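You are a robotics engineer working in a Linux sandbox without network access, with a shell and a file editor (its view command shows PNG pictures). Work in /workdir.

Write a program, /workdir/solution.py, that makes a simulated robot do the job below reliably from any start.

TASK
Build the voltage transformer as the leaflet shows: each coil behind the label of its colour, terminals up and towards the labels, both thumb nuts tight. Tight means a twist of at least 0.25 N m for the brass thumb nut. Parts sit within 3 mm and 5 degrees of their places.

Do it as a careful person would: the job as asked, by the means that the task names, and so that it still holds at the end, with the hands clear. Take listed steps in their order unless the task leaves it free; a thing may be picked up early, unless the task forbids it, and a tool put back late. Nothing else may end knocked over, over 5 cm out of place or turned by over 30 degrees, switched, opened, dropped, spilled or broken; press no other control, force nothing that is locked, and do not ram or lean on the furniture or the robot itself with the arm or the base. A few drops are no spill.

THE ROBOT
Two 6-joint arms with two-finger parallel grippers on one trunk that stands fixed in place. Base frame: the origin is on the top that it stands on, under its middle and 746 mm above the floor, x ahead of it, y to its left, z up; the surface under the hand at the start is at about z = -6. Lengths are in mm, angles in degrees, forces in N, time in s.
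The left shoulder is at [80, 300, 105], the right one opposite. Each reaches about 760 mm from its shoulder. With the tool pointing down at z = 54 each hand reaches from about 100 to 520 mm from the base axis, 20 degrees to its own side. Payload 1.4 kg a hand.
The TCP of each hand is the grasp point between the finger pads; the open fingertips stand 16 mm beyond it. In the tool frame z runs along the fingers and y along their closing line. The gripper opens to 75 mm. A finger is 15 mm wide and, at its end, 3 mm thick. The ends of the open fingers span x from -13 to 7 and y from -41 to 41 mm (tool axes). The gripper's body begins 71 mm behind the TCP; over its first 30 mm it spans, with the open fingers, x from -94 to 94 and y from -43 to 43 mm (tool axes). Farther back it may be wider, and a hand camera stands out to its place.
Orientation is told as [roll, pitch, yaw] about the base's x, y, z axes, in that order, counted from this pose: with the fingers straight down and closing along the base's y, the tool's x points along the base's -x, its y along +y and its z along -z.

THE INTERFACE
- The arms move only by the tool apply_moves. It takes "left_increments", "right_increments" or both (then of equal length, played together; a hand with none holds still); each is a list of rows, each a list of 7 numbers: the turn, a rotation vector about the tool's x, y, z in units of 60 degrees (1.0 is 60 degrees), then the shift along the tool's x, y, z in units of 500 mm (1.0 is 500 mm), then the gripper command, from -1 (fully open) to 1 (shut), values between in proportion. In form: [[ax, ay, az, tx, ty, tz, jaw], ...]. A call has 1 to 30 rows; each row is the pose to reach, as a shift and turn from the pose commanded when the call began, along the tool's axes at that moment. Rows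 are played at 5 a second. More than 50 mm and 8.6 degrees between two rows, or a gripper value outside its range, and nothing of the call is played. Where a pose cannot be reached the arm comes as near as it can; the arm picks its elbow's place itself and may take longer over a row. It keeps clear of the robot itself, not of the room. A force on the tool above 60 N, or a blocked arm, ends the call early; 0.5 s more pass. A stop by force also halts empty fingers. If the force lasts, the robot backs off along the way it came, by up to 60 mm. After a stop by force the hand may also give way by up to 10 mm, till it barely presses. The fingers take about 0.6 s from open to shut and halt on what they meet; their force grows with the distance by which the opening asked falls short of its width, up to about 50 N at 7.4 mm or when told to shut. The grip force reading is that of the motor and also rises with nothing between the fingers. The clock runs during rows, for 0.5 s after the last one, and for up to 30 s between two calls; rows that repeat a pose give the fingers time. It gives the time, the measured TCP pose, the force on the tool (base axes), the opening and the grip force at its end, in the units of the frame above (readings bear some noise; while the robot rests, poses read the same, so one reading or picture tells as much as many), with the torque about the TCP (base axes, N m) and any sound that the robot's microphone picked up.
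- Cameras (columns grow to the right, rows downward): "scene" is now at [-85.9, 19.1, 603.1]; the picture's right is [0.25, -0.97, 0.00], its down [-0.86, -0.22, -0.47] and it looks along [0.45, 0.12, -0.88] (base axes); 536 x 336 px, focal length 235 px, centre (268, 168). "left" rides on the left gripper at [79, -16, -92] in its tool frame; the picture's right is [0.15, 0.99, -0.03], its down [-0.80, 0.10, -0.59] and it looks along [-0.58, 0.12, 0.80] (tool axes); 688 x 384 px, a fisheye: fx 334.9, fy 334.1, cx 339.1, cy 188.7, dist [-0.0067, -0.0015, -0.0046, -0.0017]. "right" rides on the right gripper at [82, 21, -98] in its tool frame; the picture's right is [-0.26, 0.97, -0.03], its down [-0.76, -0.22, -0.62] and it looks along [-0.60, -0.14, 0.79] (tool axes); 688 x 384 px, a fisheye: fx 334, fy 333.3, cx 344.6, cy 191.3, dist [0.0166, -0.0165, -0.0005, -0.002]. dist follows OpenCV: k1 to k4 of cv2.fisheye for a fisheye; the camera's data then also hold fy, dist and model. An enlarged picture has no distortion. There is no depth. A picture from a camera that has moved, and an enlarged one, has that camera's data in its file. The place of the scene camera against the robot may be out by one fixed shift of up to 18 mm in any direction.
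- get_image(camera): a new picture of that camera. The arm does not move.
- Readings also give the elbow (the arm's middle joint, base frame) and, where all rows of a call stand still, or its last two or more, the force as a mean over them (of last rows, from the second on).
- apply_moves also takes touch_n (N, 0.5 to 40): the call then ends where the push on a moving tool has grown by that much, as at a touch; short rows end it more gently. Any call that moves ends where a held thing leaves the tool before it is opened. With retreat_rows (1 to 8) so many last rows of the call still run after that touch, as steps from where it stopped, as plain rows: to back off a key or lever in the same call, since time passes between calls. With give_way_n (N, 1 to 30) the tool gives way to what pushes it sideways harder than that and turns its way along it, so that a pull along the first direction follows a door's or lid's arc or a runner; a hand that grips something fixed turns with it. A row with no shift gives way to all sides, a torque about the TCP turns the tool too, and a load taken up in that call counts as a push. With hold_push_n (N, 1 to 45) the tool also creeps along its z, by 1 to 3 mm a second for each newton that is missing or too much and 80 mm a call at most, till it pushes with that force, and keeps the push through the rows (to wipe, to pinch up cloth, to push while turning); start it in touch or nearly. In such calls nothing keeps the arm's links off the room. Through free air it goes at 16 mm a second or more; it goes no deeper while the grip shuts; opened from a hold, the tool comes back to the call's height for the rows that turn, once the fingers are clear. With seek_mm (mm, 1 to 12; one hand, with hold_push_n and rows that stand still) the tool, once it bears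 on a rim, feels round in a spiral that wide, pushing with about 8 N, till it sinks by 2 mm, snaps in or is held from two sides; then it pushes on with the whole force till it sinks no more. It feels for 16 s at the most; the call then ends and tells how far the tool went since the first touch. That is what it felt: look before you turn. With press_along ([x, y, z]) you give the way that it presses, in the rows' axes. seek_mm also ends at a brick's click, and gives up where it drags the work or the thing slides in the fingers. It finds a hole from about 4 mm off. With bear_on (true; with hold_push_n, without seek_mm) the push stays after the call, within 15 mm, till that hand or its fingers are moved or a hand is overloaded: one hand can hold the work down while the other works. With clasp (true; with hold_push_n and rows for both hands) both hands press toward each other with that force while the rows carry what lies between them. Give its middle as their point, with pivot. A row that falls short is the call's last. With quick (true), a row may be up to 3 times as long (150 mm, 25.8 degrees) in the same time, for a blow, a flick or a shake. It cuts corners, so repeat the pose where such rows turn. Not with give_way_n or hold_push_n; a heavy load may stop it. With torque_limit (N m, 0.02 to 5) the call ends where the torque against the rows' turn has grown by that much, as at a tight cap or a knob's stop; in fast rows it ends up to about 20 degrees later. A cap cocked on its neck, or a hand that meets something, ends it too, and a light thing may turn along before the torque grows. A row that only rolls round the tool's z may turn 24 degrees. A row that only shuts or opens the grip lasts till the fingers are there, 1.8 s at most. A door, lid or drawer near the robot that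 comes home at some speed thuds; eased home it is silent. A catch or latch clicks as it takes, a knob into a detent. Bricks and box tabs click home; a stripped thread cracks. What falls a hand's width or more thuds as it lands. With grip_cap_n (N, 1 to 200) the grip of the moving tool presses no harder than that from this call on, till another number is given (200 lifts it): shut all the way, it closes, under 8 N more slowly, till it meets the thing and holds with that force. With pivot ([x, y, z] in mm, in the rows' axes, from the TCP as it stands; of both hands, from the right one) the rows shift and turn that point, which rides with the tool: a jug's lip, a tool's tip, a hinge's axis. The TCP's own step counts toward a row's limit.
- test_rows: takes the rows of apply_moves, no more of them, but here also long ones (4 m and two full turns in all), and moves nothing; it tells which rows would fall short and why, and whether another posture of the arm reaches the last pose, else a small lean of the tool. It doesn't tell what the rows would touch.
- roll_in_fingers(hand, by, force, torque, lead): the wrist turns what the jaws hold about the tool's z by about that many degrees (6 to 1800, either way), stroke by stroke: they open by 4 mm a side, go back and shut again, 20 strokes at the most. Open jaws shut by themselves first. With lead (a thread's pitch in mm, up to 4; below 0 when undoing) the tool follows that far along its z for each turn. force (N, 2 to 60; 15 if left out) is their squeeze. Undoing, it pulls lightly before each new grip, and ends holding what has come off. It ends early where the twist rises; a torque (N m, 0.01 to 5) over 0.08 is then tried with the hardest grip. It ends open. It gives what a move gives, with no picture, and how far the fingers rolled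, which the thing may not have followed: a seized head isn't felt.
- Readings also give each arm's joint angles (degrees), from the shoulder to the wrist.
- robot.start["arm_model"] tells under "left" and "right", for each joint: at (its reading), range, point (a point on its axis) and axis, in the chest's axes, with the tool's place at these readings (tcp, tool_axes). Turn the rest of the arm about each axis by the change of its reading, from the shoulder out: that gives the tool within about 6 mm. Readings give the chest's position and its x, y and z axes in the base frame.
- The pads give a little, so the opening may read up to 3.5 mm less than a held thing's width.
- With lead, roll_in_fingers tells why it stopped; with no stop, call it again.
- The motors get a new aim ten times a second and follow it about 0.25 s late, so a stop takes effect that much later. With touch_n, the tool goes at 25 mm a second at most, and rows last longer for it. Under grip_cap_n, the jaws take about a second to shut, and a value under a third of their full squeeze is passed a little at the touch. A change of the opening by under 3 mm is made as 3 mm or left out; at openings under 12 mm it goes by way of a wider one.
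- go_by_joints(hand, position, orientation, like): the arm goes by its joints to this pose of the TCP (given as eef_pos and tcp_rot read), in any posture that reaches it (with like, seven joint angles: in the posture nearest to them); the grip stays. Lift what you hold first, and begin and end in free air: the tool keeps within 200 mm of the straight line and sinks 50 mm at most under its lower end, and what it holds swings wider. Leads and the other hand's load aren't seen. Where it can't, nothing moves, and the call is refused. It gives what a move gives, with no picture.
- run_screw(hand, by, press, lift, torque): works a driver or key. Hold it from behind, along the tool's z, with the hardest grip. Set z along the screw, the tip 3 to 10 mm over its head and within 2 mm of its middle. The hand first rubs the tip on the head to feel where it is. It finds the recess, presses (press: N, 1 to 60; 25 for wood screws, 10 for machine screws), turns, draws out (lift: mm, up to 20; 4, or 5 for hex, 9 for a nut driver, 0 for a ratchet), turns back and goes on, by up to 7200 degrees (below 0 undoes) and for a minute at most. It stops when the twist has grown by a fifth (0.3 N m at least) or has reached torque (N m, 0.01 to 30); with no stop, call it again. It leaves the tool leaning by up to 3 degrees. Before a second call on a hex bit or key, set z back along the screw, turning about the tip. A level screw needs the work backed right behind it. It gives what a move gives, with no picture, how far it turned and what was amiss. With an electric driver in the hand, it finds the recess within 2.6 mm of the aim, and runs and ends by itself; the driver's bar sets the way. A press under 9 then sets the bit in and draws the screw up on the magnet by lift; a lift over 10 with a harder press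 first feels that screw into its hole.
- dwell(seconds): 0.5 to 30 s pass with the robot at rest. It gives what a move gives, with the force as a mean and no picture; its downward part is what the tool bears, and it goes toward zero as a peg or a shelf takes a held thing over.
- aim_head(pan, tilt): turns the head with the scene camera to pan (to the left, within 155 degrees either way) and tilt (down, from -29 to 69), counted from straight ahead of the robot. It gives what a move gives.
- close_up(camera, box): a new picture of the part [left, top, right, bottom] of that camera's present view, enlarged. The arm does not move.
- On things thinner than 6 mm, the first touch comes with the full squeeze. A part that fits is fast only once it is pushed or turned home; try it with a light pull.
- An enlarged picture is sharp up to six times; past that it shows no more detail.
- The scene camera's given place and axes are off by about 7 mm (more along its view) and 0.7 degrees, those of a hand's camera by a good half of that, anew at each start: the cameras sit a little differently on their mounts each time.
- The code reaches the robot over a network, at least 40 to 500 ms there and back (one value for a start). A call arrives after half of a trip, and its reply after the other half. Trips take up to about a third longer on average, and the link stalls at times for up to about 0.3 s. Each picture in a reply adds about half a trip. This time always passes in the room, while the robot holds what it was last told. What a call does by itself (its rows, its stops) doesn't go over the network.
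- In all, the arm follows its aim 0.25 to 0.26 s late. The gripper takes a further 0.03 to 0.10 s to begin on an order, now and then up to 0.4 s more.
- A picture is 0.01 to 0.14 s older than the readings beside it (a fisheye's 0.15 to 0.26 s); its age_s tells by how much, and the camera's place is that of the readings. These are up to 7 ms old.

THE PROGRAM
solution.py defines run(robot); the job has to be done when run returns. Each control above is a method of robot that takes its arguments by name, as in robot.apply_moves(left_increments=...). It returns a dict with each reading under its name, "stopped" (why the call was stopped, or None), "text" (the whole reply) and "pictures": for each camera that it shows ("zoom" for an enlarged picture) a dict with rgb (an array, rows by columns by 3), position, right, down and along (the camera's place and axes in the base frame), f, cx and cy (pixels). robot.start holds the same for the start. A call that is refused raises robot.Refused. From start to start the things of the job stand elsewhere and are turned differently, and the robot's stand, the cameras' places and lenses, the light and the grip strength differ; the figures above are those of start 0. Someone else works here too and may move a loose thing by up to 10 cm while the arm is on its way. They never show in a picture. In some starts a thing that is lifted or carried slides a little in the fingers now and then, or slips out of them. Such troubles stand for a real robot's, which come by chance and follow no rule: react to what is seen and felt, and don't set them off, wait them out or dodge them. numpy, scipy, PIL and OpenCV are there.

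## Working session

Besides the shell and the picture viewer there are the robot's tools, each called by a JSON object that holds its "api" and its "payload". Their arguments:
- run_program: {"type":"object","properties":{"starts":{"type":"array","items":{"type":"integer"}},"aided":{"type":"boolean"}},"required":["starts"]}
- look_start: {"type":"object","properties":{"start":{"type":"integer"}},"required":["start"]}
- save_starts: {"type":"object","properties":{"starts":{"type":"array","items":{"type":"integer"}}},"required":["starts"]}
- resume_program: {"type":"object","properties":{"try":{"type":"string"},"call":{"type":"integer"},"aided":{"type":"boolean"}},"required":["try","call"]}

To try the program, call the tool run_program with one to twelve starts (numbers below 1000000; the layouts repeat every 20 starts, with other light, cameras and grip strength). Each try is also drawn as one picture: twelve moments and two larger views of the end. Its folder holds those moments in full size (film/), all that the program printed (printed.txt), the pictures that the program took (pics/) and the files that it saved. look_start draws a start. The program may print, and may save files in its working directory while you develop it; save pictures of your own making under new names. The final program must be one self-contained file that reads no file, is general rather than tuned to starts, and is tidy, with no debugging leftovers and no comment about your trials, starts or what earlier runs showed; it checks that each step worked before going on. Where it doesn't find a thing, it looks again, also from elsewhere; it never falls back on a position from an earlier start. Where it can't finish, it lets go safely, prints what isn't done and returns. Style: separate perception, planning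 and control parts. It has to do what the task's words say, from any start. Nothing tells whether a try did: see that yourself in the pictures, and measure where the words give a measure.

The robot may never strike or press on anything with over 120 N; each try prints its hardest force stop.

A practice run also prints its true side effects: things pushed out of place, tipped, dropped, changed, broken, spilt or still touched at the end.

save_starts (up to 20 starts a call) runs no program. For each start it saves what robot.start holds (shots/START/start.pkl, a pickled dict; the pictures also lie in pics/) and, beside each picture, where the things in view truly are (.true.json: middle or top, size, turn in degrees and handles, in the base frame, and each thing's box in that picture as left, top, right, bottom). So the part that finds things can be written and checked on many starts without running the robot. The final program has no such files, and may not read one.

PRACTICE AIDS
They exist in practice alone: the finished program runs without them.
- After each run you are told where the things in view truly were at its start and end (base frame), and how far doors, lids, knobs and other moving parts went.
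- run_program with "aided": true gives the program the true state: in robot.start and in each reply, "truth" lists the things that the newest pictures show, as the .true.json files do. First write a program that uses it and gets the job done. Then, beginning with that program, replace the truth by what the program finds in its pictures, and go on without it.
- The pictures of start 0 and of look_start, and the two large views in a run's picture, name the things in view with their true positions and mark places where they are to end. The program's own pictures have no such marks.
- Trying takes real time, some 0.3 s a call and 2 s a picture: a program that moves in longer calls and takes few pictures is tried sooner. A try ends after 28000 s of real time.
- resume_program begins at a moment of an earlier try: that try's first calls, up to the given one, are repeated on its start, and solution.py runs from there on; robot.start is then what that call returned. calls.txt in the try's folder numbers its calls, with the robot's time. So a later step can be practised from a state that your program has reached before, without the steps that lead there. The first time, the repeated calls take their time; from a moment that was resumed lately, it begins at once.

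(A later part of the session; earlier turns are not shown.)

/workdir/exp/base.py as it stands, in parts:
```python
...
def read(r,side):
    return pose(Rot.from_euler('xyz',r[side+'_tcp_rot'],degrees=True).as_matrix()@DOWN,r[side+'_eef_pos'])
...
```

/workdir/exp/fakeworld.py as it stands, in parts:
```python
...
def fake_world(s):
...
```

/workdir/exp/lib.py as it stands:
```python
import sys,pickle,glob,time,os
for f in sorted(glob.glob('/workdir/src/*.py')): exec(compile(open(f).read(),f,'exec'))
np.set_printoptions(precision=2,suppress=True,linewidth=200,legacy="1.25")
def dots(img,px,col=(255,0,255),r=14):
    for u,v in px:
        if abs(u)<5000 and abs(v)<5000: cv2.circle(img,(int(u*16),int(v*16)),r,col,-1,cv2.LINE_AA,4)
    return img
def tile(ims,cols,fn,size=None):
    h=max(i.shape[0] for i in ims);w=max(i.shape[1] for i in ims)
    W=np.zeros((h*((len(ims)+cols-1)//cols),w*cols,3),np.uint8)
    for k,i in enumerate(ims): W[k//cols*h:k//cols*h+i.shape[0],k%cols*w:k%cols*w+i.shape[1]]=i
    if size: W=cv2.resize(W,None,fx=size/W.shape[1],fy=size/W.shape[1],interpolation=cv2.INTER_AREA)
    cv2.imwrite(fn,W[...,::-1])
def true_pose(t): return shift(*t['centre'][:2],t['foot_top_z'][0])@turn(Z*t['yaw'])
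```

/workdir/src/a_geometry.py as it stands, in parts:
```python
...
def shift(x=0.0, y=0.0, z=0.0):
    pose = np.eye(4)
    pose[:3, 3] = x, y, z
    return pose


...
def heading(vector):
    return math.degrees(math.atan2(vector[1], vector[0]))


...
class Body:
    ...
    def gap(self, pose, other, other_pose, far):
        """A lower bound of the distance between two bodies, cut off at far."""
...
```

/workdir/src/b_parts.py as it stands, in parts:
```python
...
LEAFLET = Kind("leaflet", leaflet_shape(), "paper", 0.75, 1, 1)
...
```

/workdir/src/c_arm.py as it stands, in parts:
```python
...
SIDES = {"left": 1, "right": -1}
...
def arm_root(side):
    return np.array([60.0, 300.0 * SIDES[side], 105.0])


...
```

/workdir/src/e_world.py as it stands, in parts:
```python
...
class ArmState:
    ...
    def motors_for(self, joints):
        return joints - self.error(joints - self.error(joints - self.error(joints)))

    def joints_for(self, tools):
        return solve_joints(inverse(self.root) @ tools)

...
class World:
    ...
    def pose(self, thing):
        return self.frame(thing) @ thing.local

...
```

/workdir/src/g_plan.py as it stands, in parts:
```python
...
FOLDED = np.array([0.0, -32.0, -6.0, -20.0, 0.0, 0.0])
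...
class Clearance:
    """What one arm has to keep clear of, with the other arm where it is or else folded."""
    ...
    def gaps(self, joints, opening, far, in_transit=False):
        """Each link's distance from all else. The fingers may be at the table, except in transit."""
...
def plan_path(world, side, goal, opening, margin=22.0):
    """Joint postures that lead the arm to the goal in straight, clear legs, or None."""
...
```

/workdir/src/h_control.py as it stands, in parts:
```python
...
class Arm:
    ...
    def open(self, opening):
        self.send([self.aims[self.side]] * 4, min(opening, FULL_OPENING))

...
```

```bash
cd /workdir && cat src/i_job.py; cat exp/trace.py; cat mk.sh; cat exp/offline_route.py
```

```text
# ======================================================================================
# Control: the steps of the job
# ======================================================================================

SQUEEZE = {COLLAR: 30.0, RED_COIL: 35.0, BLUE_COIL: 35.0}  # N; the other parts take the hardest grip
ATTEMPTS = 10
HEAD_AIMS = ((0, 58), (40, 55), (-40, 55))


class Fitter:
    def __init__(self, robot):
        self.robot = robot
        self.world = World(robot.start)
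        self.eyes = Eyes(robot, self.world)
        aims = {side: arm.motors for side, arm in self.world.arms.items()}
        self.arms = {side: Arm(robot, self.world, side, aims) for side in SIDES}
        self.trying, self.failures = [], []  # each as (side, tool pose)

    def use(self, side):
        """The arm, with the other one out of its way."""
        self.arms[other(side)].fold()
        return self.arms[side]

    # Looking round

    def take_bearings(self, side, count=2):
        """Measures the nearest things in the hand camera's view, which tells where the arm is."""
        things = sorted((thing for thing in self.world.lying() if thing.kind is not LEAFLET),
                        key=lambda thing: norm(self.eyes.seen_by(side, thing)()[:3, 3]) / thing.shape.body.radius ** 0.5)
        for thing in things:
            if count and self.eyes.follow(thing, side):
                count -= 1

    def look_round(self, fallen):
        for pan, tilt in HEAD_AIMS:
            if self.world.lost():
                self.eyes.aim_head(pan, tilt)
                self.eyes.search("scene", fallen)
        self.eyes.aim_head(*HEAD_AIMS[0])

    def views_of(self, point, count):
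        """Takes a hand's camera to one view of the point after another, and tells which hand's."""
        for side, joints in vantages(self.world, point, count):
            with contextlib.suppress(NoPath):
                arm = self.use(side)
                arm.opening = FULL_OPENING
                arm.travel(joints)
                self.take_bearings(side, 1)
                yield side

    def find(self, thing):
        world, eyes = self.world, self.eyes
        fallen = thing is not world.core
        self.look_round(fallen)
        if thing.place:
            middle = carry(world.pose(thing), thing.shape.body.middle)
            for side in self.views_of(middle + thing.shape.body.radius * Z, 2 * fallen):
                if eyes.identify_at(thing, side, middle[:2], fallen):
                    break
            return
        for spot in eyes.blind_spots(thing):
            for side in self.views_of(spot, 2):
                eyes.search(side, fallen)
                if thing.place:
                    return
        raise Setback(f"the {thing.kind.name} is nowhere to be seen")

    def find_on_core(self, part, seat):
        """Looks for a part that was lost over its seat at all heights of the limb or stud."""
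        world = self.world
        if part.last_seen is None:
            return False
        last = inverse(world.pose(world.core) @ seat) @ part.last_seen
        if norm(last[:2, 3]) > 20:
            return False
        quarter = 90 * round(heading(last[:3, 0]) / 90)
        top = carry(world.pose(world.core) @ seat, (STUD_TOP - seat[2, 3] + 2) * Z)
        for side in itertools.chain(SIDES, self.views_of(top, 3)):
            for height in np.arange(0, STUD_TOP - seat[2, 3] + 6, 12):
                part.place, part.local = "core", seat @ shift(z=height) @ turn(quarter * Z)
                if self.eyes.compare(part, side):
                    return True
                part.place = None
        return False

    def take_stock(self):
        """Folds the arms and checks that all things are still where they were."""
        for arm in self.arms.values():
            arm.fold()
        for thing in self.world.lying():
            if thing.kind is not LEAFLET and self.eyes.follow(thing, "scene") is False:
                self.world.lose(thing)

    def get_ready(self):
        """Finds the things and learns the errors of both arms."""
        world = self.world
        self.eyes.search("scene")
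        for side in SIDES:
            self.eyes.measure_mount(side)
            self.take_bearings(side)
        for side, arm in self.arms.items():
            tool = arm.state.tool
            if world.leaflet.place and arm.state.palm.gap(tool, LEAFLET.shape.body, world.pose(world.leaflet), 50) < 50:
                along = world.pose(world.leaflet)[:3, 0]
                arm.glide(shift(*110 * along * np.sign(along @ (arm_root(side) - tool[:3, 3]))) @ tool, 15, 0)
            arm.fold()
        self.look_round(False)
        if not world.core.place:
            self.find(world.core)
        for side, arm in self.arms.items():
            toward = np.clip(heading(world.pose(world.core)[:3, 3] - arm_root(side)), -50, 50)
            for wrist in ((-15, 20, 35), (-25, -20, -35)):
                with contextlib.suppress(NoPath):
                    arm.travel(np.array([toward, -15, 0, *wrist]))
                    self.take_bearings(side)
                    if world.lost():
                        self.eyes.search(side)
            arm.fold()

    def read_labels(self):
        """1 if the red label is at the core's +x end, else -1."""
        world = self.world
        for camera in itertools.chain(["scene"], self.views_of(carry(world.pose(world.core), (0, LABEL_YS[0], 20)), 4)):
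            self.eyes.follow(world.core, camera)
            if abs(world.red_side) >= 8:
                return np.sign(world.red_side)
        raise Setback("the labels can't be seen")

    # Taking and setting down

    def see_lying(self, thing, side, sure=True):
        seen = self.eyes.compare(thing, side) if thing.place == "core" else self.eyes.follow(thing, side)
        if seen is False:
            self.world.lose(thing)
            raise Setback(f"the {thing.kind.name} isn't where it was")
        if seen is None and sure:
            raise Setback(f"the hand's camera can't see the {thing.kind.name}")

    def see_held(self, part):
        if not any(self.eyes.inspect(part, part.place, play=play) for play in (1, 3)):
            raise Setback(f"it can't be seen how the {part.kind.name} sits in the fingers")

    def approach(self, thing, side, grip, opening, rise=None):
        """Takes the open hand, by sight, to where its way in to the grip on the thing begins."""
        arm = self.use(side)
        arm.lead, arm.opening = np.zeros(6), min(opening, FULL_OPENING)
        for short_by in (70, 0):
            arm.travel(arm.state.joints_for(backed_off(self.world.pose(thing) @ grip, 1, rise)), short_by)
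            self.see_lying(thing, side, not short_by)
        return arm

    def close_in(self, thing, arm, grip, rise=None):
        for share in (0.2,) if rise is None else (0.7, 0.4, 0.15):
            arm.glide(backed_off(self.world.pose(thing) @ grip, share, rise))
            arm.learn_lead()
            self.see_lying(thing, arm.side, False)
        arm.settle(self.world.pose(thing) @ grip)

    def pick(self, part, hold):
        grip = inverse(self.world.pose(part)) @ hold.pose @ hold.grip.pose
        arm = self.approach(part, hold.side, grip, hold.grip.width + APPROACH_SLACK, hold.rise)
        with arm.excursion():
            self.close_in(part, arm, grip, hold.rise)
            arm.grasp(hold.grip.width, SQUEEZE.get(part.kind, HARDEST))
            part.place, part.local = arm.side, inverse(hold.grip.pose)
            arm.glide(shift(z=10) @ arm.state.tool, 4, 0)
        arm.learn_lead()
        self.see_held(part)

    def set_down(self, part, hold):
        world, arm = self.world, self.use(hold.side)
        arm.travel(arm.state.joints_for(backed_off(hold.pose @ inverse(part.local))))
        arm.learn_lead()
        self.take_bearings(arm.side, 1)
        self.eyes.inspect(part, arm.side)
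        tool = hold.pose @ inverse(part.local)
        with arm.excursion():
            arm.settle(shift(z=8) @ tool, 2.5)
            arm.glide(shift(z=-2.5) @ tool, 3)
            world.lay(part, world.pose(part), 3.0)
            arm.open(hold.grip.width + APPROACH_SLACK)
            arm.lead = np.zeros(6)
        self.see_lying(part, arm.side, False)

    def drag(self, thing):
        """Draws a thing that is too far off nearer: the core by a limb, a part with the fingertips."""
        world = self.world
        plan = plan_drag(world, thing, self.failures)
        if plan is None:
            raise Setback(f"no hand gets at the {thing.kind.name}")
        side, tool, pull = plan
        trace("drag", side, tool[:3, 3], pull, world.arms[side].joints_for(tool))
        self.trying = [(side, tool)]
        opening, hover = (LIMB_WIDTH + APPROACH_SLACK, 0) if thing is world.core else (0, 5)
        grip = inverse(world.pose(thing)) @ shift(z=hover) @ tool
        arm = self.approach(thing, side, grip, opening)
        self.close_in(thing, arm, grip)
        tool = shift(z=-2 * hover) @ world.pose(thing) @ grip
        try:
            if opening:
                arm.grasp(LIMB_WIDTH, HARDEST)
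            for share in np.linspace(0, 1, 5):
                arm.glide(shift(*share * pull) @ tool, 4)
                trace("dragging", arm.lag(), arm.reading[side + "_wrist_force"])
        finally:
            world.lay(thing, arm.state.tool @ inverse(grip), 6.0)
            arm.glide(arm.state.tool)
            arm.open(opening)
            arm.glide(backed_off(arm.state.tool, 1.6))
        self.see_lying(thing, side)

    # Fitting

    def tool_over(self, part, seat, height):
        return self.world.pose(self.world.core) @ shift(z=height) @ seat @ inverse(part.local)

    def bring_over(self, part, seat):
        arm = self.use(part.place)
        for short_by in (60, 0):
            arm.travel(arm.state.joints_for(self.tool_over(part, seat, HOVER - seat[2, 3])), short_by)
            arm.learn_lead()
            self.see_lying(self.world.core, arm.side, not short_by)
            self.see_held(part)

    def steer(self, part, seat, height, bearing):
        """Moves the held part to that height over the seat; gives the twist by which it is then off the seat."""
        arm = self.arms[part.place]
        arm.glide(self.tool_over(part, seat, height), 2 if bearing else 8)
        arm.learn_lead(0.6, bearing)
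        if self.eyes.compare(part, arm.side) is False:
            self.see_held(part)
        off = self.world.off_seat(part, seat)
        trace("lower", off, "goal %.1f" % height, "lag", arm.lag(), arm.reading[arm.side + "_wrist_force"])
        return off

    def line_up(self, part, seat, mouth):
        """Brings the part just over the mouth, the height at which it meets the limb or stud."""
        off = self.world.off_seat(part, seat)
        for tries in range(14):
            miss = norm(off[3:5]) + (0 if part.kind is NUT else 0.4 * abs(off[2]))
            if off[5] < mouth + 4 and (miss < 0.45 + 0.12 * tries or off[5] < mouth + 0.8):
                return
            off = self.steer(part, seat, mouth + max(2, 0.3 * (off[5] - mouth)), False)
        raise Setback(f"the {part.kind.name} can't be lined up")

    def enter(self, part, seat, mouth):
        """Gets the part past the mouth. New landings vary the distance, which the camera tells least well."""
        sight = -unit(inverse(self.eyes.seen_by(part.place, part)())[:2, 3])
        for landing in range(7):
            aim = seat @ shift(*1.8 * math.sin(2.4 * landing) * sight)
            self.line_up(part, aim, mouth)
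            height = mouth
            for _ in range(4):
                height = self.steer(part, aim, min(height, mouth) - 3.5, True)[5]
                if height < mouth - 3:
                    return
            self.steer(part, aim, mouth + 6, False)
        raise Setback(f"the {part.kind.name} doesn't go on")

    def sink(self, part, seat, end):
        """Slides the part down to about that height over its seat."""
        height, stalls = self.world.off_seat(part, seat)[5], 0
        while height > end + 2 + min(stalls, 3):
            last, height = height, self.steer(part, seat, max(end - 1.5, height - 8) - stalls, True)[5]
            stalls = stalls + 1 if height > last - 1 else 0
            if stalls > 5:
                raise Setback(f"the {part.kind.name} sticks")

    def put_on(self, part, hold):
        world, arm = self.world, self.arms[hold.side]
        seat = inverse(world.pose(world.core)) @ hold.pose
        self.bring_over(part, seat)
        rest = THREAD_LENGTH if part.kind is NUT else 0.0
        with arm.excursion():
            self.enter(part, seat, (LIMB_TOP if part.kind in SLIDES else STUD_TOP) - seat[2, 3])
            self.sink(part, seat, max(rest, hold.short_by))
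            part.place, part.local = "core", shift(z=rest) @ seat
            arm.open(hold.grip.width + RELEASE_SLACK)
            arm.lead = np.zeros(6)
            seen = self.eyes.compare(part, arm.side)
            trace("seated", part.kind.name, seen, world.off_seat(part, seat))
            if not seen:
                world.lose(part)

    def screw_down(self, nut, seat):
        stroke = plan_stroke(self.world, nut, seat, self.failures)
        if stroke is None:
            raise Setback("no hand can turn the thumb nut")
        side, grip, half_stroke = stroke
        trace("stroke", side, half_stroke, angle_between(grip[:3, 0], Z) - 90)
        arm = self.use(side)
        wrench = Wrench(arm, nut, seat, grip, half_stroke)
        self.trying = [(side, wrench.tool(0))]
        arm.lead, arm.opening = np.zeros(6), STROKE_OPENING
        arm.travel(arm.state.joints_for(shift(z=20) @ wrench.tool(0)))
        self.see_lying(self.world.core, side, False)
        with arm.excursion():
            arm.settle(wrench.tool(0), 2.0)
            self.eyes.compare(nut, side)
            free_turn = 360 * (wrench.height / THREAD_PITCH + 0.5)
            for turned in np.arange(0, free_turn + 1500, 2 * half_stroke):
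                wrench.swing_back()
                self.eyes.compare(nut, side)
                trace("screw", self.world.off_seat(nut, seat)[3:], arm.lag())
                if wrench.height > 0.45 and turned < free_turn:
                    wrench.spin()
                elif wrench.tighten() and wrench.height < 2:
                    wrench.sweep(0)
                    return
        raise Setback("the thumb nut doesn't get tight")

    def is_seated(self, part, seat):
        if part.place != "core":
            return False
        off = inverse(seat) @ part.local
        highest = 2.5 + (THREAD_LENGTH if part.kind is NUT else 0)
        return norm(off[:2, 3]) < 2.5 and -2.5 < off[2, 3] < highest and angle_between(off[:3, 2], Z) < 5

    def advance(self, part, seat):
        """Does the next thing that brings the part nearer to being fitted."""
        world = self.world
        self.trying = []
        if not world.core.place:
            self.find(world.core)
        elif not part.place:
            if not self.find_on_core(part, seat):
                self.find(part)
        elif self.is_seated(part, seat):
            if part.kind is NUT:
                self.screw_down(part, seat)
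            world.fasten(part, seat)
        elif world.core.shape is CORE.shape and part.place == "table" and distance_from_arms(world.pose(world.core)) > CORE_REACH:
            self.drag(world.core)
        else:
            self.move_on(part, seat)

    def move_on(self, part, seat):
        """Does the first leg of the part's route to its seat."""
        router = Router(self.world, part, seat, self.failures)
        route = router.route()
        if route is None:
            if part.place == "table" and router.is_beyond_reach():
                return self.drag(part)
            raise Setback(f"the {part.kind.name} has no way to its seat")
        hold = route[0]
        self.trying = [(hold.side, hold.pose @ hold.grip.pose)]
        if not self.use(hold.side).reaches(hold.pose @ shift(z=hold.short_by) @ hold.grip.pose):
            trace("guard")
            self.failures += self.trying
        elif part.place not in SIDES:
            self.pick(part, hold)
        elif hold.is_seat:
            self.put_on(part, hold)
        else:
            self.set_down(part, hold)

    def fit(self, kind, seat):
        world = self.world
        part = min((thing for thing in world.things if thing.kind is kind), key=lambda thing: not thing.place)
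        self.failures = []
        for _ in range(ATTEMPTS):
            try:
                checkpoint(self, "fit", kind, seat)
                self.take_stock()
                if part.place and world.lost():
                    self.eyes.search("scene")
                for _ in range(12):
                    self.advance(part, seat)
                    if part not in world.things:
                        return
            except (Setback, self.robot.Refused) as setback:
                print(f"Setback with the {kind.name}: {setback}")
                self.failures += self.trying
                self.trying = []
        raise Setback(f"the {kind.name} couldn't be fitted")

    def build(self):
        world = self.world
        self.get_ready()
        red = self.read_labels()
        for step in STEPS:
            seats = [(kind, shift(red * x, 0, z)) for kind, x, z in step]
            for kind, seat in sorted(seats, key=lambda item: -distance_from_arms(world.pose(world.core) @ item[1])):
                self.fit(kind, seat)

    def stand_clear(self):
        """Sets down what the hands still hold and takes them out of the way."""
        for side, arm in self.arms.items():
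            part = self.world.held_by(side)
            try:
                if part:
                    self.set_down(part, Router(self.world, part, np.eye(4), []).resting_place())
                arm.fold()
            except (Setback, self.robot.Refused) as setback:
                print(f"The {side} hand isn't clear: {setback}")


def run(robot):
    fitter = Fitter(robot)
    try:
        fitter.build()
        print("The transformer is built and both thumb nuts are tight.")
    except (Setback, robot.Refused) as setback:
        left = ", ".join(thing.kind.name for thing in fitter.world.things if thing.kind not in (LEAFLET, CORE))
        print(f"Stopped, as {setback}. Not fitted: {left}.")
    finally:
        fitter.stand_clear()


# ---- development only ----
import pickle, time, os
np.set_printoptions(precision=2,suppress=True,linewidth=200,legacy="1.25")
_N=[0];_T0=time.time();_DIR=['.']
def trace(tag,*a):
    if tag in('follow','inspect','identify'):
        thing,camera,view,fit,screens,expected=a
        _N[0]+=1
        tr=Tracker(view,thing.shape,screens)
        print(f'  [{_N[0]}] {tag} {thing.kind.name} {camera} sup {fit.support:.2f} n {fit.count} col {tr.colour_share(fit.pose,thing.kind.colour):.2f} d',to_twist(inverse(expected)@fit.pose))
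        im=view.rgb.astype(np.uint8)[...,::-1].copy()
        for u,v in tr.expect(fit.pose)[0]: cv2.circle(im,(int(u*16),int(v*16)),18,(255,0,255),-1,cv2.LINE_AA,4)
        cv2.putText(im,f'{_N[0]} {tag} {thing.kind.name} {fit.support:.2f}',(4,40),0,.7,(0,255,255),2)
        cv2.imwrite(f'{_DIR[0]}/v{_N[0]:03d}.jpg',im,[1,80])
    elif tag=='miss': print('      miss',a[0],'chi %.0f'%a[1])
    elif tag=='votes': print('      votes',np.array(a[0]))
    else: print(f'{time.time()-_T0:.0f}s',tag,*a)

import io, base64, zlib
class _Counted:
    def __init__(s,r): s._r=r; s.start=r.start; s.Refused=r.Refused
    def __getattr__(s,n):
        f=getattr(s._r,n)
        def g(**k):
            _CALLS[0]+=1
            r=f(**k)
            if n=='apply_moves':
                odd=[l for l in r['text'].split('\n') if not l.startswith(('time_s','left_','right_','chest','head','pictures','truth','truly','left joints allow','right joints allow'))]
                if odd: print('NOTE',_CALLS[0],' | '.join(odd)[:400])
            return r
        return g
_CALLS=[0]
def _names():
    d={k:v for k,v in globals().items() if isinstance(v,(type,Kind,Body)) and getattr(v,'__module__','')==Kind.__module__}
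    d.update({k+'.shape':v.shape for k,v in list(d.items()) if isinstance(v,Kind)})
    return d
def checkpoint(f,name,*extra):
    ids={id(v):k for k,v in _names().items()}; ids[id(f.robot)]='robot'
    class P(pickle.Pickler):
        def persistent_id(s,o):
            if isinstance(o,np.ndarray) and o.ndim==3 and o.size>100000: return 'big'
            return ids.get(id(o))
    b=io.BytesIO();P(b,0+1).dump((f,*extra))
    open(f'cp_{_CALLS[0]:03d}_{name}.bin','wb').write(base64.b64encode(zlib.compress(b.getvalue())))
def restore(robot,blob):
    d=_names();d['robot']=robot;d['big']=None
    class U(pickle.Unpickler):
        def persistent_load(s,k): return d[k]
    return U(io.BytesIO(zlib.decompress(base64.b64decode(blob)))).load()
def quiet(): print(' '*2600+'.')
_run=run
def run(robot):
    try: _run(_Counted(robot))
    except Exception:
        import traceback; traceback.print_exc(file=__import__('sys').stdout); quiet(); print('EXCEPTION')
    else: quiet()
#!/bin/bash
cd /workdir; cat src/*.py exp/trace.py "$@" > solution.py; python3 -m py_compile solution.py
exec(open('/workdir/exp/fakeworld.py').read())
def trace(tag,name,cost,n,r): o.append('%s %.1f'%(name[:3]+name[-2:],cost)+''.join(' %s%d'%(a[0][0].upper(),a[2]) for a in r[::2])+(' drop%d'%r[-1][4] if r[-1][4] else ''))
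for s in sys.argv[1:]:
    w=fake_world(s);o=[];t=time.time()
    for side in SIDES:
        if plan_path(w,side,FOLDED,75) is None: o.append('NOFOLD'+side)
        w.arms[side].motors=FOLDED
    while distance_from_arms(w.pose(w.core))>CORE_REACH:
        d=plan_drag(w,w.core,[]);o.append('HAUL %s %s %s'%(d[0],w.arms[d[0]].joints_for(d[1]).round().astype(int),d[2].round()));w.lay(w.core,shift(*d[2])@w.pose(w.core),1.)
    for step in STEPS:
      for kind,x,z in sorted(step,key=lambda i:-min(norm(carry(w.pose(w.core),(i[1],0,0))-arm_root(sd)) for sd in SIDES)):
        p=next((p for p in w.things if p.kind is kind),None)
        if p is None: continue
        seat=shift(x,0,z)
        for k in range(3):
            r=Router(w,p,seat,[]).route()
            if r: break
            d=plan_drag(w,p,[])
            if d is None: o.append('NONE '+kind.name);break
            o.append('DRAG %s %s'%(d[0],w.arms[d[0]].joints_for(d[1]).round().astype(int)));w.lay(p,shift(*d[2])@w.pose(p),1.)
        w.put(p,'core',w.pose(w.core)@seat)
        if kind is NUT:
            k=plan_stroke(w,p,seat,[]);o.append('NOSTROKE' if k is None else 'st %s%d %d'%(k[0][0],angle_between(k[1][:3,0],Z)-89.5,2*k[2]))
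        w.fasten(p,seat)
    print(s,'%.0fs'%(time.time()-t),'|'.join(o),flush=True)
```

```bash
cd /workdir && cat exp/fakeworld.py && cat > /tmp/f5.py <<'E'
exec(open('/workdir/exp/fakeworld.py').read())
np.set_printoptions(precision=1,suppress=True,linewidth=200)
for s in sys.argv[1:]:
    w=fake_world(s)
    for side in SIDES:
        a=w.arms[side]
        c=Clearance(w,side)
        print(s,side,a.joints,'gaps',c.gaps(a.joints,75,60,True),'fold',c.gaps(FOLDED,75,60,True),'palm-leaf',a.palm.gap(a.tool,LEAFLET.shape.body,w.pose(w.leaflet),80), plan_path(w,side,FOLDED,75) is not None, 'leaf',w.pose(w.leaflet)[:2,3],heading(w.pose(w.leaflet)[:3,0]))
E
OMP_NUM_THREADS=1 python3 /tmp/f5.py 5 0 15 25 20
```

```text
exec(open('/workdir/exp/lib.py').read());exec(open('/workdir/exp/trace.py').read())
import json
def fake_world(s):
    w=World(pickle.load(open(f'/workdir/shots/{s}/start.pkl','rb')))
    st=pickle.load(open(f'/workdir/shots/{s}/start.pkl','rb'))
    TableMap(w,'scene',[View(st['pictures']['scene'])])
    T=json.load(open(f'/workdir/shots/{s}/pics/000_scene.true.json'))['things']
    w.belief.reset('table',[1.],T[0]['foot_top_z'][0])
    for t in T:
        th=next(x for x in w.things if x.kind.name in t['name'] and not x.place);w.lay(th,true_pose(t),1.)
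    w.things=[t for t in w.things if t.place]
    return w
5 left [-12.2  25.4 -16.1  -8.2  -0.5  11.5] gaps [60.  59.6  3.7 -0.7  2.1] fold [60. 60. 60. 60. 60.] palm-leaf 7.262194803357232 False leaf [562.   8.] -33.0
5 right [  0.2  25.8 -16.9  -8.    0.5  -0.7] gaps [60.  60.  60.  57.2 34.5] fold [60. 60. 60. 60. 60.] palm-leaf 80 True leaf [562.   8.] -33.0
0 left [ -0.3  25.5 -13.  -11.6  -0.4   0.6] gaps [60. 60. 60. 60. 60.] fold [60. 60. 60. 60. 60.] palm-leaf 80 True leaf [482. -98.] -141.0
0 right [  0.2  -1.6  18.  -44.1  -0.5  -0.8] gaps [ 60.   46.5  -7.7 -10.5  -2.2] fold [60. 60. 60. 60. 60.] palm-leaf -2.5288801012552256 False leaf [482. -98.] -141.0
15 left [ -0.3  25.8 -16.3  -8.5  -0.5   0.7] gaps [60. 60. 60. 60. 60.] fold [60. 60. 60. 60. 60.] palm-leaf 80 True leaf [ 504. -132.] -164.0
15 right [  0.3   4.8   9.5 -13.5   0.4  -0.8] gaps [60.  57.7  4.9  1.  -0.1] fold [60. 60. 60. 60. 60.] palm-leaf 9.02869443568325 False leaf [ 504. -132.] -164.0
25 left [-12.2  25.3 -16.   -8.4  -0.5  11.5] gaps [60.  59.6  0.2 -5.5 -1.3] fold [60. 60. 60. 60. 60.] palm-leaf 2.5163044492349798 False leaf [560.  14.] -33.0
25 right [  0.3  25.8 -16.8  -8.1   0.5  -0.8] gaps [60. 60. 60. 57. 34.] fold [60. 60. 60. 60. 60.] palm-leaf 80 True leaf [560.  14.] -33.0
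20 left [ -0.3  25.5 -13.  -11.6  -0.5   0.6] gaps [60. 60. 60. 60. 60.] fold [60. 60. 60. 60. 60.] palm-leaf 80 True leaf [483. -96.] -141.0
20 right [  0.2  -1.6  18.  -44.1  -0.5  -0.8] gaps [60.  46.2 -7.2 -9.7 -0.9] fold [60. 60. 60. 60. 60.] palm-leaf -1.719067525108187 False leaf [483. -96.] -141.0
```

```bash
cd /workdir && cat > /tmp/f5.py <<'E'
exec(open('/workdir/exp/fakeworld.py').read())
np.set_printoptions(precision=1,suppress=True,linewidth=200)
for s in sys.argv[1:]:
    w=fake_world(s)
    for side in SIDES:
        a=w.arms[side]
        c=Clearance(w,side)
        tool=a.tool
        if a.palm.gap(tool, LEAFLET.shape.body, w.pose(w.leaflet), 50) < 50:
            along = w.pose(w.leaflet)[:3, 0]
            for d in (0,20,50,80,110):
                t=shift(*d * along * np.sign(along @ (arm_root(side) - tool[:3, 3]))) @ tool
                a.motors=a.motors_for(a.joints_for(t))
                print(s,side,d,a.joints,c.gaps(a.joints,75,60,True))
            print(plan_path(w,side,FOLDED,75))
E
OMP_NUM_THREADS=1 python3 /tmp/f5.py 5 0 15 25 20; ./mk.sh
```

```text
5 left 0 [-12.2  25.4 -16.1  -8.2  -0.5  11.5] [60.  59.6  3.7 -0.7  2.1]
5 left 20 [-11.1  20.9  -9.8 -10.   -0.5  10.4] [60.  57.6  8.   6.1  9.6]
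5 left 50 [ -9.2  14.5  -1.5 -12.   -0.5   8.5] [60.  55.4 15.6 16.5 20.4]
5 left 80 [ -6.9   8.5   5.7 -13.2  -0.4   6.3] [60.  54.2 29.8 26.8 30.3]
5 left 110 [ -4.2   2.7  12.  -13.7  -0.4   3.6] [60.  60.  59.2 43.6 39.2]
[array([  0., -32.,  -6., -20.,   0.,   0.])]
0 right 0 [  0.2  -1.6  18.  -44.1  -0.5  -0.8] [ 60.   46.5  -7.7 -10.5  -2.2]
0 right 20 [ -2.3  -4.9  21.1 -43.9   0.6   1.4] [60.  46.5 -0.1 -7.9  2.1]
0 right 50 [ -6.6  -9.7  25.1 -43.1   2.6   5.2] [60.  47.  14.3  0.2  6.7]
0 right 80 [-11.7 -14.   28.5 -41.7   5.    9.8] [60.  52.1 26.2  9.8 14.7]
0 right 110 [-17.7 -17.9  31.1 -39.9   7.7  15.1] [60.  60.  56.3 20.5 23.4]
[array([-24. , -20.1,  36.7, -38.1,   9.4,   0. ]), array([-19.5, -21.8,  15.6, -29.2,   1.5,  18.8]), array([-12.7, -28.4,   4.8, -20.9,  10.3,  11.1]), array([  0., -32.,  -6., -20.,   0.,   0.])]
15 right 0 [  0.3   4.8   9.5 -13.5   0.4  -0.8] [60.  57.7  4.9  1.  -0.1]
15 right 20 [ -0.8   0.7  13.8 -13.7   0.4   0.3] [60.  57.8  7.8  4.5  4.5]
15 right 50 [ -2.8  -5.5  19.7 -13.3   0.3   2.3] [60.  58.1 14.8 10.7 15.5]
15 right 80 [ -5.4 -11.7  24.8 -12.2   0.3   4.9] [60.  59.5 21.2 16.9 21.1]
15 right 110 [ -8.7 -17.9  29.3 -10.5   0.2   8.2] [60.  60.  29.3 23.3 25.8]
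[array([ -6.9, -29.1,  29.3,  -8. ,  -4.1,   4.2]), array([ -8.2, -30.9,  14.8, -15.7,  -9.8,   4.5]), array([  0., -32.,  -6., -20.,   0.,   0.])]
25 left 0 [-12.2  25.3 -16.   -8.4  -0.5  11.5] [60.  59.6  0.2 -5.5 -1.3]
25 left 20 [-11.1  20.8  -9.7 -10.2  -0.5  10.4] [60.  57.6  4.5  1.4  5.7]
25 left 50 [ -9.1  14.4  -1.4 -12.1  -0.5   8.5] [60.  55.4 13.3 12.  15.6]
25 left 80 [ -6.9   8.4   5.8 -13.3  -0.4   6.3] [60.  54.7 25.3 23.  26.7]
25 left 110 [ -4.2   2.6  12.1 -13.8  -0.4   3.6] [60.  60.  54.6 38.9 37.3]
[array([  0., -32.,  -6., -20.,   0.,   0.])]
20 right 0 [  0.2  -1.6  18.  -44.1  -0.5  -0.8] [60.  46.2 -7.2 -9.7 -0.9]
20 right 20 [ -2.3  -4.9  21.1 -43.9   0.6   1.4] [60.  46.2  1.4 -5.9  1.2]
20 right 50 [ -6.6  -9.7  25.1 -43.1   2.6   5.2] [60.  47.1 14.3  2.3  6.8]
20 right 80 [-11.7 -14.   28.5 -41.7   5.    9.8] [60.  53.4 26.2 10.7 15. ]
20 right 110 [-17.7 -17.9  31.1 -39.9   7.7  15.1] [60.  60.  58.4 21.3 25.2]
[array([-24. , -20.1,  36.7, -38.1,   9.4,   0. ]), array([ -9.2, -32.9,  12.1, -22.8,   1.8,  -1.5]), array([  0., -32.,  -6., -20.,   0.,   0.])]
```

{"api": "run_program", "payload": {"starts": [12,16,5,13,14,15,9,18,1,2,3,8], "aided": true}}

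```text
start 12: the program ran to its end; ended at 1689 s after 1136 calls; force stops 0; side effects: none; picture: runs/024_start12/film.png
truly, at the start (base frame, mm): transformer core middle [627.0, 12.0, 71.0], turned -18.0 degrees; pressboard collar middle [632.0, -183.0, 1.0], turned 112.0 degrees; red coil middle [273.0, -37.0, 27.0], turned -179.0 degrees; pressboard collar middle [147.0, -161.0, 1.0], turned 133.0 degrees; blue coil middle [458.0, -228.0, 27.0], turned 140.0 degrees; iron yoke middle [655.0, -331.0, 9.0], turned 148.0 degrees; clamp bar middle [344.0, -150.0, 1.0], turned 72.0 degrees; brass thumb nut middle [760.0, -167.0, 3.0], turned -92.0 degrees; brass thumb nut middle [91.0, 32.0, 3.0], turned -90.0 degrees; transformer leaflet middle [368.0, -410.0, 129.0], turned 169.0 degrees
truly, at the end (base frame, mm): transformer core middle [491.0, -19.0, 71.0], turned -25.0 degrees; pressboard collar middle [524.0, -34.0, 40.0], turned 155.0 degrees; red coil middle [459.0, -5.0, 75.0], turned -25.0 degrees; pressboard collar middle [459.0, -5.0, 40.0], turned 155.0 degrees; blue coil middle [523.0, -34.0, 75.0], turned -25.0 degrees; iron yoke middle [492.0, -19.0, 111.0], turned 155.0 degrees; clamp bar middle [492.0, -20.0, 129.0], turned 156.0 degrees; brass thumb nut middle [709.0, -182.0, 8.0], turned -76.0 degrees; brass thumb nut middle [523.0, -34.0, 140.0], turned -8.0 degrees; transformer leaflet middle [368.0, -410.0, 129.0], turned 169.0 degrees
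                                                                                                                                                                                                                                                                                                                                                                                                                                                                                                                                                                                                                                                                                                                                                                                                                                                                                                                                                                                                                                                                                                                                                                                                                                                                                                                                                                                                                                                                                                                                                                                                                                                                                                                                                                                                                                                                                                                                                                                                                                                                                                                                                                                                                                                                                                                                                                                                                                                                                                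                                                                                                  .

start 16: the program ran to its end; ended at 530 s after 491 calls; force stops 0; side effects: none; picture: runs/024_start16/film.png
truly, at the start (base frame, mm): transformer core middle [398.0, 171.0, 65.0], turned -77.0 degrees; pressboard collar middle [253.0, 10.0, -5.0], turned 4.0 degrees; red coil middle [604.0, 186.0, 21.0], turned -30.0 degrees; pressboard collar middle [368.0, 3.0, -5.0], turned 111.0 degrees; blue coil middle [189.0, 165.0, 21.0], turned -116.0 degrees; iron yoke middle [-6.0, 158.0, 3.0], turned -30.0 degrees; clamp bar middle [448.0, -28.0, -5.0], turned -127.0 degrees; brass thumb nut middle [37.0, 75.0, -3.0], turned 6.0 degrees; brass thumb nut middle [778.0, 289.0, -3.0], turned 28.0 degrees; transformer leaflet middle [356.0, 406.0, 123.0], turned 13.0 degrees
truly, at the end (base frame, mm): transformer core middle [398.0, 171.0, 65.0], turned -77.0 degrees; pressboard collar middle [391.0, 206.0, 34.0], turned -77.0 degrees; red coil middle [390.0, 205.0, 69.0], turned -77.0 degrees; pressboard collar middle [406.0, 137.0, 34.0], turned 102.0 degrees; blue coil middle [406.0, 137.0, 69.0], turned -77.0 degrees; iron yoke middle [-6.0, 158.0, 3.0], turned -30.0 degrees; clamp bar middle [448.0, -28.0, -5.0], turned -127.0 degrees; brass thumb nut middle [37.0, 75.0, -3.0], turned 6.0 degrees; brass thumb nut middle [778.0, 289.0, -3.0], turned 28.0 degrees; transformer leaflet middle [356.0, 406.0, 123.0], turned 13.0 degrees
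                                                                                                                                                                                                                                                                                                                                                                                                                                                                                                                                                                                                                                                                                                                                                                                                                                                                                                                                                                                                                                                                                                                                                                                                                                                                                                                                                                                                                                                                                                                                                                                                                                                                                                                                                                                                                                                                                                                                                                                                                                                                                                                                                                                                                                                                                                                                                                                                                                                                                                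                                                                                                  .

start 5: the program ran to its end; ended at 1250 s after 841 calls; force stops 0; side effects: none; picture: runs/024_start5/film.png
truly, at the start (base frame, mm): transformer core middle [426.0, -184.0, 69.0], turned -33.0 degrees; pressboard collar middle [111.0, -134.0, -1.0], turned -74.0 degrees; red coil middle [571.0, -283.0, 25.0], turned 175.0 degrees; pressboard collar middle [256.0, -331.0, -1.0], turned -64.0 degrees; blue coil middle [308.0, -5.0, 25.0], turned -19.0 degrees; iron yoke middle [226.0, 70.0, 7.0], turned 60.0 degrees; clamp bar middle [505.0, -400.0, -1.0], turned 19.0 degrees; brass thumb nut middle [119.0, 72.0, 1.0], turned 178.0 degrees; brass thumb nut middle [776.0, -347.0, 1.0], turned 61.0 degrees; transformer leaflet middle [562.0, 8.0, 127.0], turned -33.0 degrees
truly, at the end (base frame, mm): transformer core middle [409.0, -202.0, 69.0], turned -20.0 degrees; pressboard collar middle [443.0, -213.0, 38.0], turned -20.0 degrees; red coil middle [376.0, -189.0, 73.0], turned -20.0 degrees; pressboard collar middle [377.0, -189.0, 38.0], turned -20.0 degrees; blue coil middle [442.0, -214.0, 73.0], turned -20.0 degrees; iron yoke middle [408.0, -202.0, 109.0], turned -20.0 degrees; clamp bar middle [409.0, -202.0, 127.0], turned -20.0 degrees; brass thumb nut middle [442.0, -214.0, 138.0], turned -48.0 degrees; brass thumb nut middle [376.0, -190.0, 138.0], turned 99.0 degrees
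                                                                                                                                                                                                                                                                                                                                                                                                                                                                                                                                                                                                                                                                                                                                                                                                                                                                                                                                                                                                                                                                                                                                                                                                                                                                                                                                                                                                                                                                                                                                                                                                                                                                                                                                                                                                                                                                                                                                                                                                                                                                                                                                                                                                                                                                                                                                                                                                                                                                                                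                                                                                                  .

start 13: the program ran to its end; ended at 986 s after 636 calls; force stops 0; side effects: none; picture: runs/024_start13/film.png
truly, at the start (base frame, mm): transformer core middle [341.0, 34.0, 72.0], turned -149.0 degrees; pressboard collar middle [276.0, 171.0, 1.0], turned -164.0 degrees; red coil middle [406.0, 237.0, 28.0], turned -120.0 degrees; pressboard collar middle [133.0, 83.0, 1.0], turned -58.0 degrees; blue coil middle [258.0, -107.0, 28.0], turned 19.0 degrees; iron yoke middle [655.0, 255.0, 10.0], turned 45.0 degrees; clamp bar middle [96.0, -100.0, 1.0], turned -50.0 degrees; brass thumb nut middle [536.0, 439.0, 3.0], turned -54.0 degrees; brass thumb nut middle [208.0, -148.0, 3.0], turned 55.0 degrees; transformer leaflet middle [519.0, -98.0, 129.0], turned -120.0 degrees
truly, at the end (base frame, mm): transformer core middle [341.0, 34.0, 72.0], turned -149.0 degrees; pressboard collar middle [371.0, 51.0, 40.0], turned -150.0 degrees; red coil middle [371.0, 51.0, 76.0], turned -149.0 degrees; pressboard collar middle [311.0, 16.0, 40.0], turned -149.0 degrees; blue coil middle [311.0, 17.0, 76.0], turned -149.0 degrees; iron yoke middle [694.0, 206.0, 10.0], turned 57.0 degrees; clamp bar middle [96.0, -100.0, 1.0], turned -50.0 degrees; brass thumb nut middle [536.0, 439.0, 3.0], turned -54.0 degrees; brass thumb nut middle [208.0, -148.0, 3.0], turned 55.0 degrees; transformer leaflet middle [519.0, -98.0, 129.0], turned -120.0 degrees
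                                                                                                                                                                                                                                                                                                                                                                                                                                                                                                                                                                                                                                                                                                                                                                                                                                                                                                                                                                                                                                                                                                                                                                                                                                                                                                                                                                                                                                                                                                                                                                                                                                                                                                                                                                                                                                                                                                                                                                                                                                                                                                                                                                                                                                                                                                                                                                                                                                                                                                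                                                                                                  .

start 14: the program ran to its end; ended at 1370 s after 742 calls; force stops 1, the hardest at 74 N; side effects: none; picture: runs/024_start14/film.png
truly, at the start (base frame, mm): transformer core middle [381.0, 43.0, 70.0], turned -154.0 degrees; pressboard collar middle [564.0, 173.0, 0.0], turned 26.0 degrees; red coil middle [175.0, 51.0, 26.0], turned -112.0 degrees; pressboard collar middle [245.0, -69.0, 0.0], turned -20.0 degrees; blue coil middle [454.0, 296.0, 26.0], turned -5.0 degrees; iron yoke middle [201.0, 271.0, 8.0], turned -61.0 degrees; clamp bar middle [86.0, -163.0, 0.0], turned -35.0 degrees; brass thumb nut middle [608.0, 405.0, 2.0], turned 13.0 degrees; brass thumb nut middle [94.0, -54.0, 2.0], turned -68.0 degrees; transformer leaflet middle [536.0, -83.0, 128.0], turned -133.0 degrees
truly, at the end (base frame, mm): transformer core middle [381.0, 43.0, 70.0], turned -154.0 degrees; pressboard collar middle [413.0, 58.0, 39.0], turned -65.0 degrees; red coil middle [413.0, 58.0, 74.0], turned -154.0 degrees; pressboard collar middle [350.0, 27.0, 39.0], turned 26.0 degrees; blue coil middle [350.0, 27.0, 74.0], turned -154.0 degrees; iron yoke middle [382.0, 43.0, 110.0], turned -154.0 degrees; clamp bar middle [382.0, 43.0, 127.0], turned -153.0 degrees; brass thumb nut middle [350.0, 27.0, 138.0], turned -79.0 degrees; brass thumb nut middle [413.0, 58.0, 138.0], turned 158.0 degrees; transformer leaflet middle [536.0, -83.0, 128.0], turned -133.0 degrees
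                                                                                                                                                                                                                                                                                                                                                                                                                                                                                                                                                                                                                                                                                                                                                                                                                                                                                                                                                                                                                                                                                                                                                                                                                                                                                                                                                                                                                                                                                                                                                                                                                                                                                                                                                                                                                                                                                                                                                                                                                                                                                                                                                                                                                                                                                                                                                                                                                                                                                                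                                                                                                  .

start 15: the program ran to its end; ended at 1263 s after 708 calls; force stops 0; side effects: none; picture: runs/024_start15/film.png
truly, at the start (base frame, mm): transformer core middle [419.0, 75.0, 66.0], turned 26.0 degrees; pressboard collar middle [726.0, 298.0, -5.0], turned 19.0 degrees; red coil middle [593.0, 84.0, 22.0], turned -138.0 degrees; pressboard collar middle [268.0, 207.0, -5.0], turned 123.0 degrees; blue coil middle [269.0, -24.0, 22.0], turned -128.0 degrees; iron yoke middle [365.0, 289.0, 4.0], turned -101.0 degrees; clamp bar middle [149.0, 0.0, -5.0], turned -6.0 degrees; brass thumb nut middle [715.0, 135.0, -3.0], turned -163.0 degrees; brass thumb nut middle [193.0, -55.0, -3.0], turned -16.0 degrees; transformer leaflet middle [504.0, -132.0, 123.0], turned -164.0 degrees
truly, at the end (base frame, mm): transformer core middle [419.0, 75.0, 66.0], turned 26.0 degrees; pressboard collar middle [388.0, 60.0, 34.0], turned -64.0 degrees; red coil middle [388.0, 61.0, 70.0], turned 26.0 degrees; pressboard collar middle [451.0, 90.0, 34.0], turned 26.0 degrees; blue coil middle [450.0, 90.0, 70.0], turned 26.0 degrees; iron yoke middle [420.0, 76.0, 106.0], turned -155.0 degrees; clamp bar middle [419.0, 75.0, 123.0], turned -153.0 degrees; brass thumb nut middle [451.0, 90.0, 134.0], turned -180.0 degrees; brass thumb nut middle [388.0, 60.0, 134.0], turned -14.0 degrees; transformer leaflet middle [504.0, -132.0, 123.0], turned -164.0 degrees
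                                                                                                                                                                                                                                                                                                                                                                                                                                                                                                                                                                                                                                                                                                                                                                                                                                                                                                                                                                                                                                                                                                                                                                                                                                                                                                                                                                                                                                                                                                                                                                                                                                                                                                                                                                                                                                                                                                                                                                                                                                                                                                                                                                                                                                                                                                                                                                                                                                                                                                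                                                                                                  .

start 9: the program ran to its end; ended at 1054 s after 692 calls; force stops 0; side effects: none; picture: runs/024_start9/film.png
truly, at the start (base frame, mm): transformer core middle [385.0, -202.0, 71.0], turned -39.0 degrees; pressboard collar middle [454.0, -112.0, 0.0], turned 91.0 degrees; red coil middle [174.0, -83.0, 27.0], turned 8.0 degrees; pressboard collar middle [282.0, -447.0, 0.0], turned -103.0 degrees; blue coil middle [491.0, -319.0, 27.0], turned -11.0 degrees; iron yoke middle [227.0, -278.0, 9.0], turned 12.0 degrees; clamp bar middle [686.0, -213.0, 0.0], turned -134.0 degrees; brass thumb nut middle [247.0, 51.0, 2.0], turned -40.0 degrees; brass thumb nut middle [579.0, -155.0, 2.0], turned 8.0 degrees; transformer leaflet middle [530.0, 54.0, 128.0], turned -39.0 degrees
truly, at the end (base frame, mm): transformer core middle [385.0, -202.0, 71.0], turned -39.0 degrees; pressboard collar middle [412.0, -223.0, 39.0], turned 141.0 degrees; red coil middle [357.0, -180.0, 75.0], turned -39.0 degrees; pressboard collar middle [358.0, -180.0, 39.0], turned -39.0 degrees; blue coil middle [413.0, -224.0, 75.0], turned -39.0 degrees; iron yoke middle [385.0, -203.0, 111.0], turned 141.0 degrees; clamp bar middle [384.0, -201.0, 128.0], turned 142.0 degrees; brass thumb nut middle [412.0, -224.0, 139.0], turned -133.0 degrees; brass thumb nut middle [357.0, -180.0, 139.0], turned -100.0 degrees
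                                                                                                                                                                                                                                                                                                                                                                                                                                                                                                                                                                                                                                                                                                                                                                                                                                                                                                                                                                                                                                                                                                                                                                                                                                                                                                                                                                                                                                                                                                                                                                                                                                                                                                                                                                                                                                                                                                                                                                                                                                                                                                                                                                                                                                                                                                                                                                                                                                                                                                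                                                                                                  .

start 18: the program ran to its end; ended at 1200 s after 683 calls; force stops 0; side effects: none; picture: runs/024_start18/film.png
truly, at the start (base frame, mm): transformer core middle [296.0, 215.0, 65.0], turned -177.0 degrees; pressboard collar middle [199.0, 354.0, -5.0], turned -34.0 degrees; red coil middle [291.0, 47.0, 21.0], turned -91.0 degrees; pressboard collar middle [379.0, -14.0, -5.0], turned 156.0 degrees; blue coil middle [455.0, 204.0, 21.0], turned -106.0 degrees; iron yoke middle [365.0, 488.0, 3.0], turned -83.0 degrees; clamp bar middle [199.0, -173.0, -5.0], turned -4.0 degrees; brass thumb nut middle [490.0, 376.0, -3.0], turned -38.0 degrees; brass thumb nut middle [291.0, -125.0, -3.0], turned 163.0 degrees; transformer leaflet middle [637.0, 232.0, 123.0], turned -99.0 degrees
truly, at the end (base frame, mm): transformer core middle [296.0, 215.0, 65.0], turned -177.0 degrees; pressboard collar middle [261.0, 213.0, 34.0], turned -88.0 degrees; red coil middle [331.0, 216.0, 69.0], turned -177.0 degrees; pressboard collar middle [331.0, 216.0, 34.0], turned -178.0 degrees; blue coil middle [261.0, 212.0, 69.0], turned -178.0 degrees; iron yoke middle [297.0, 214.0, 105.0], turned -177.0 degrees; clamp bar middle [296.0, 214.0, 123.0], turned 2.0 degrees; brass thumb nut middle [261.0, 213.0, 134.0], turned -108.0 degrees; brass thumb nut middle [331.0, 216.0, 134.0], turned -159.0 degrees
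                                                                                                                                                                                                                                                                                                                                                                                                                                                                                                                                                                                                                                                                                                                                                                                                                                                                                                                                                                                                                                                                                                                                                                                                                                                                                                                                                                                                                                                                                                                                                                                                                                                                                                                                                                                                                                                                                                                                                                                                                                                                                                                                                                                                                                                                                                                                                                                                                                                                                                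                                                                                                  .

start 1: the program ran to its end; ended at 1176 s after 725 calls; force stops 0; side effects: none; picture: runs/024_start1/film.png
truly, at the start (base frame, mm): transformer core middle [180.0, -166.0, 67.0], turned 85.0 degrees; pressboard collar middle [283.0, 148.0, -4.0], turned -67.0 degrees; red coil middle [430.0, 58.0, 23.0], turned -110.0 degrees; pressboard collar middle [382.0, -49.0, -4.0], turned 175.0 degrees; blue coil middle [424.0, -181.0, 23.0], turned 110.0 degrees; iron yoke middle [91.0, -67.0, 5.0], turned 97.0 degrees; clamp bar middle [540.0, -415.0, -4.0], turned -34.0 degrees; brass thumb nut middle [413.0, 225.0, -2.0], turned -115.0 degrees; brass thumb nut middle [290.0, -372.0, -2.0], turned 41.0 degrees; transformer leaflet middle [590.0, -112.0, 124.0], turned -88.0 degrees
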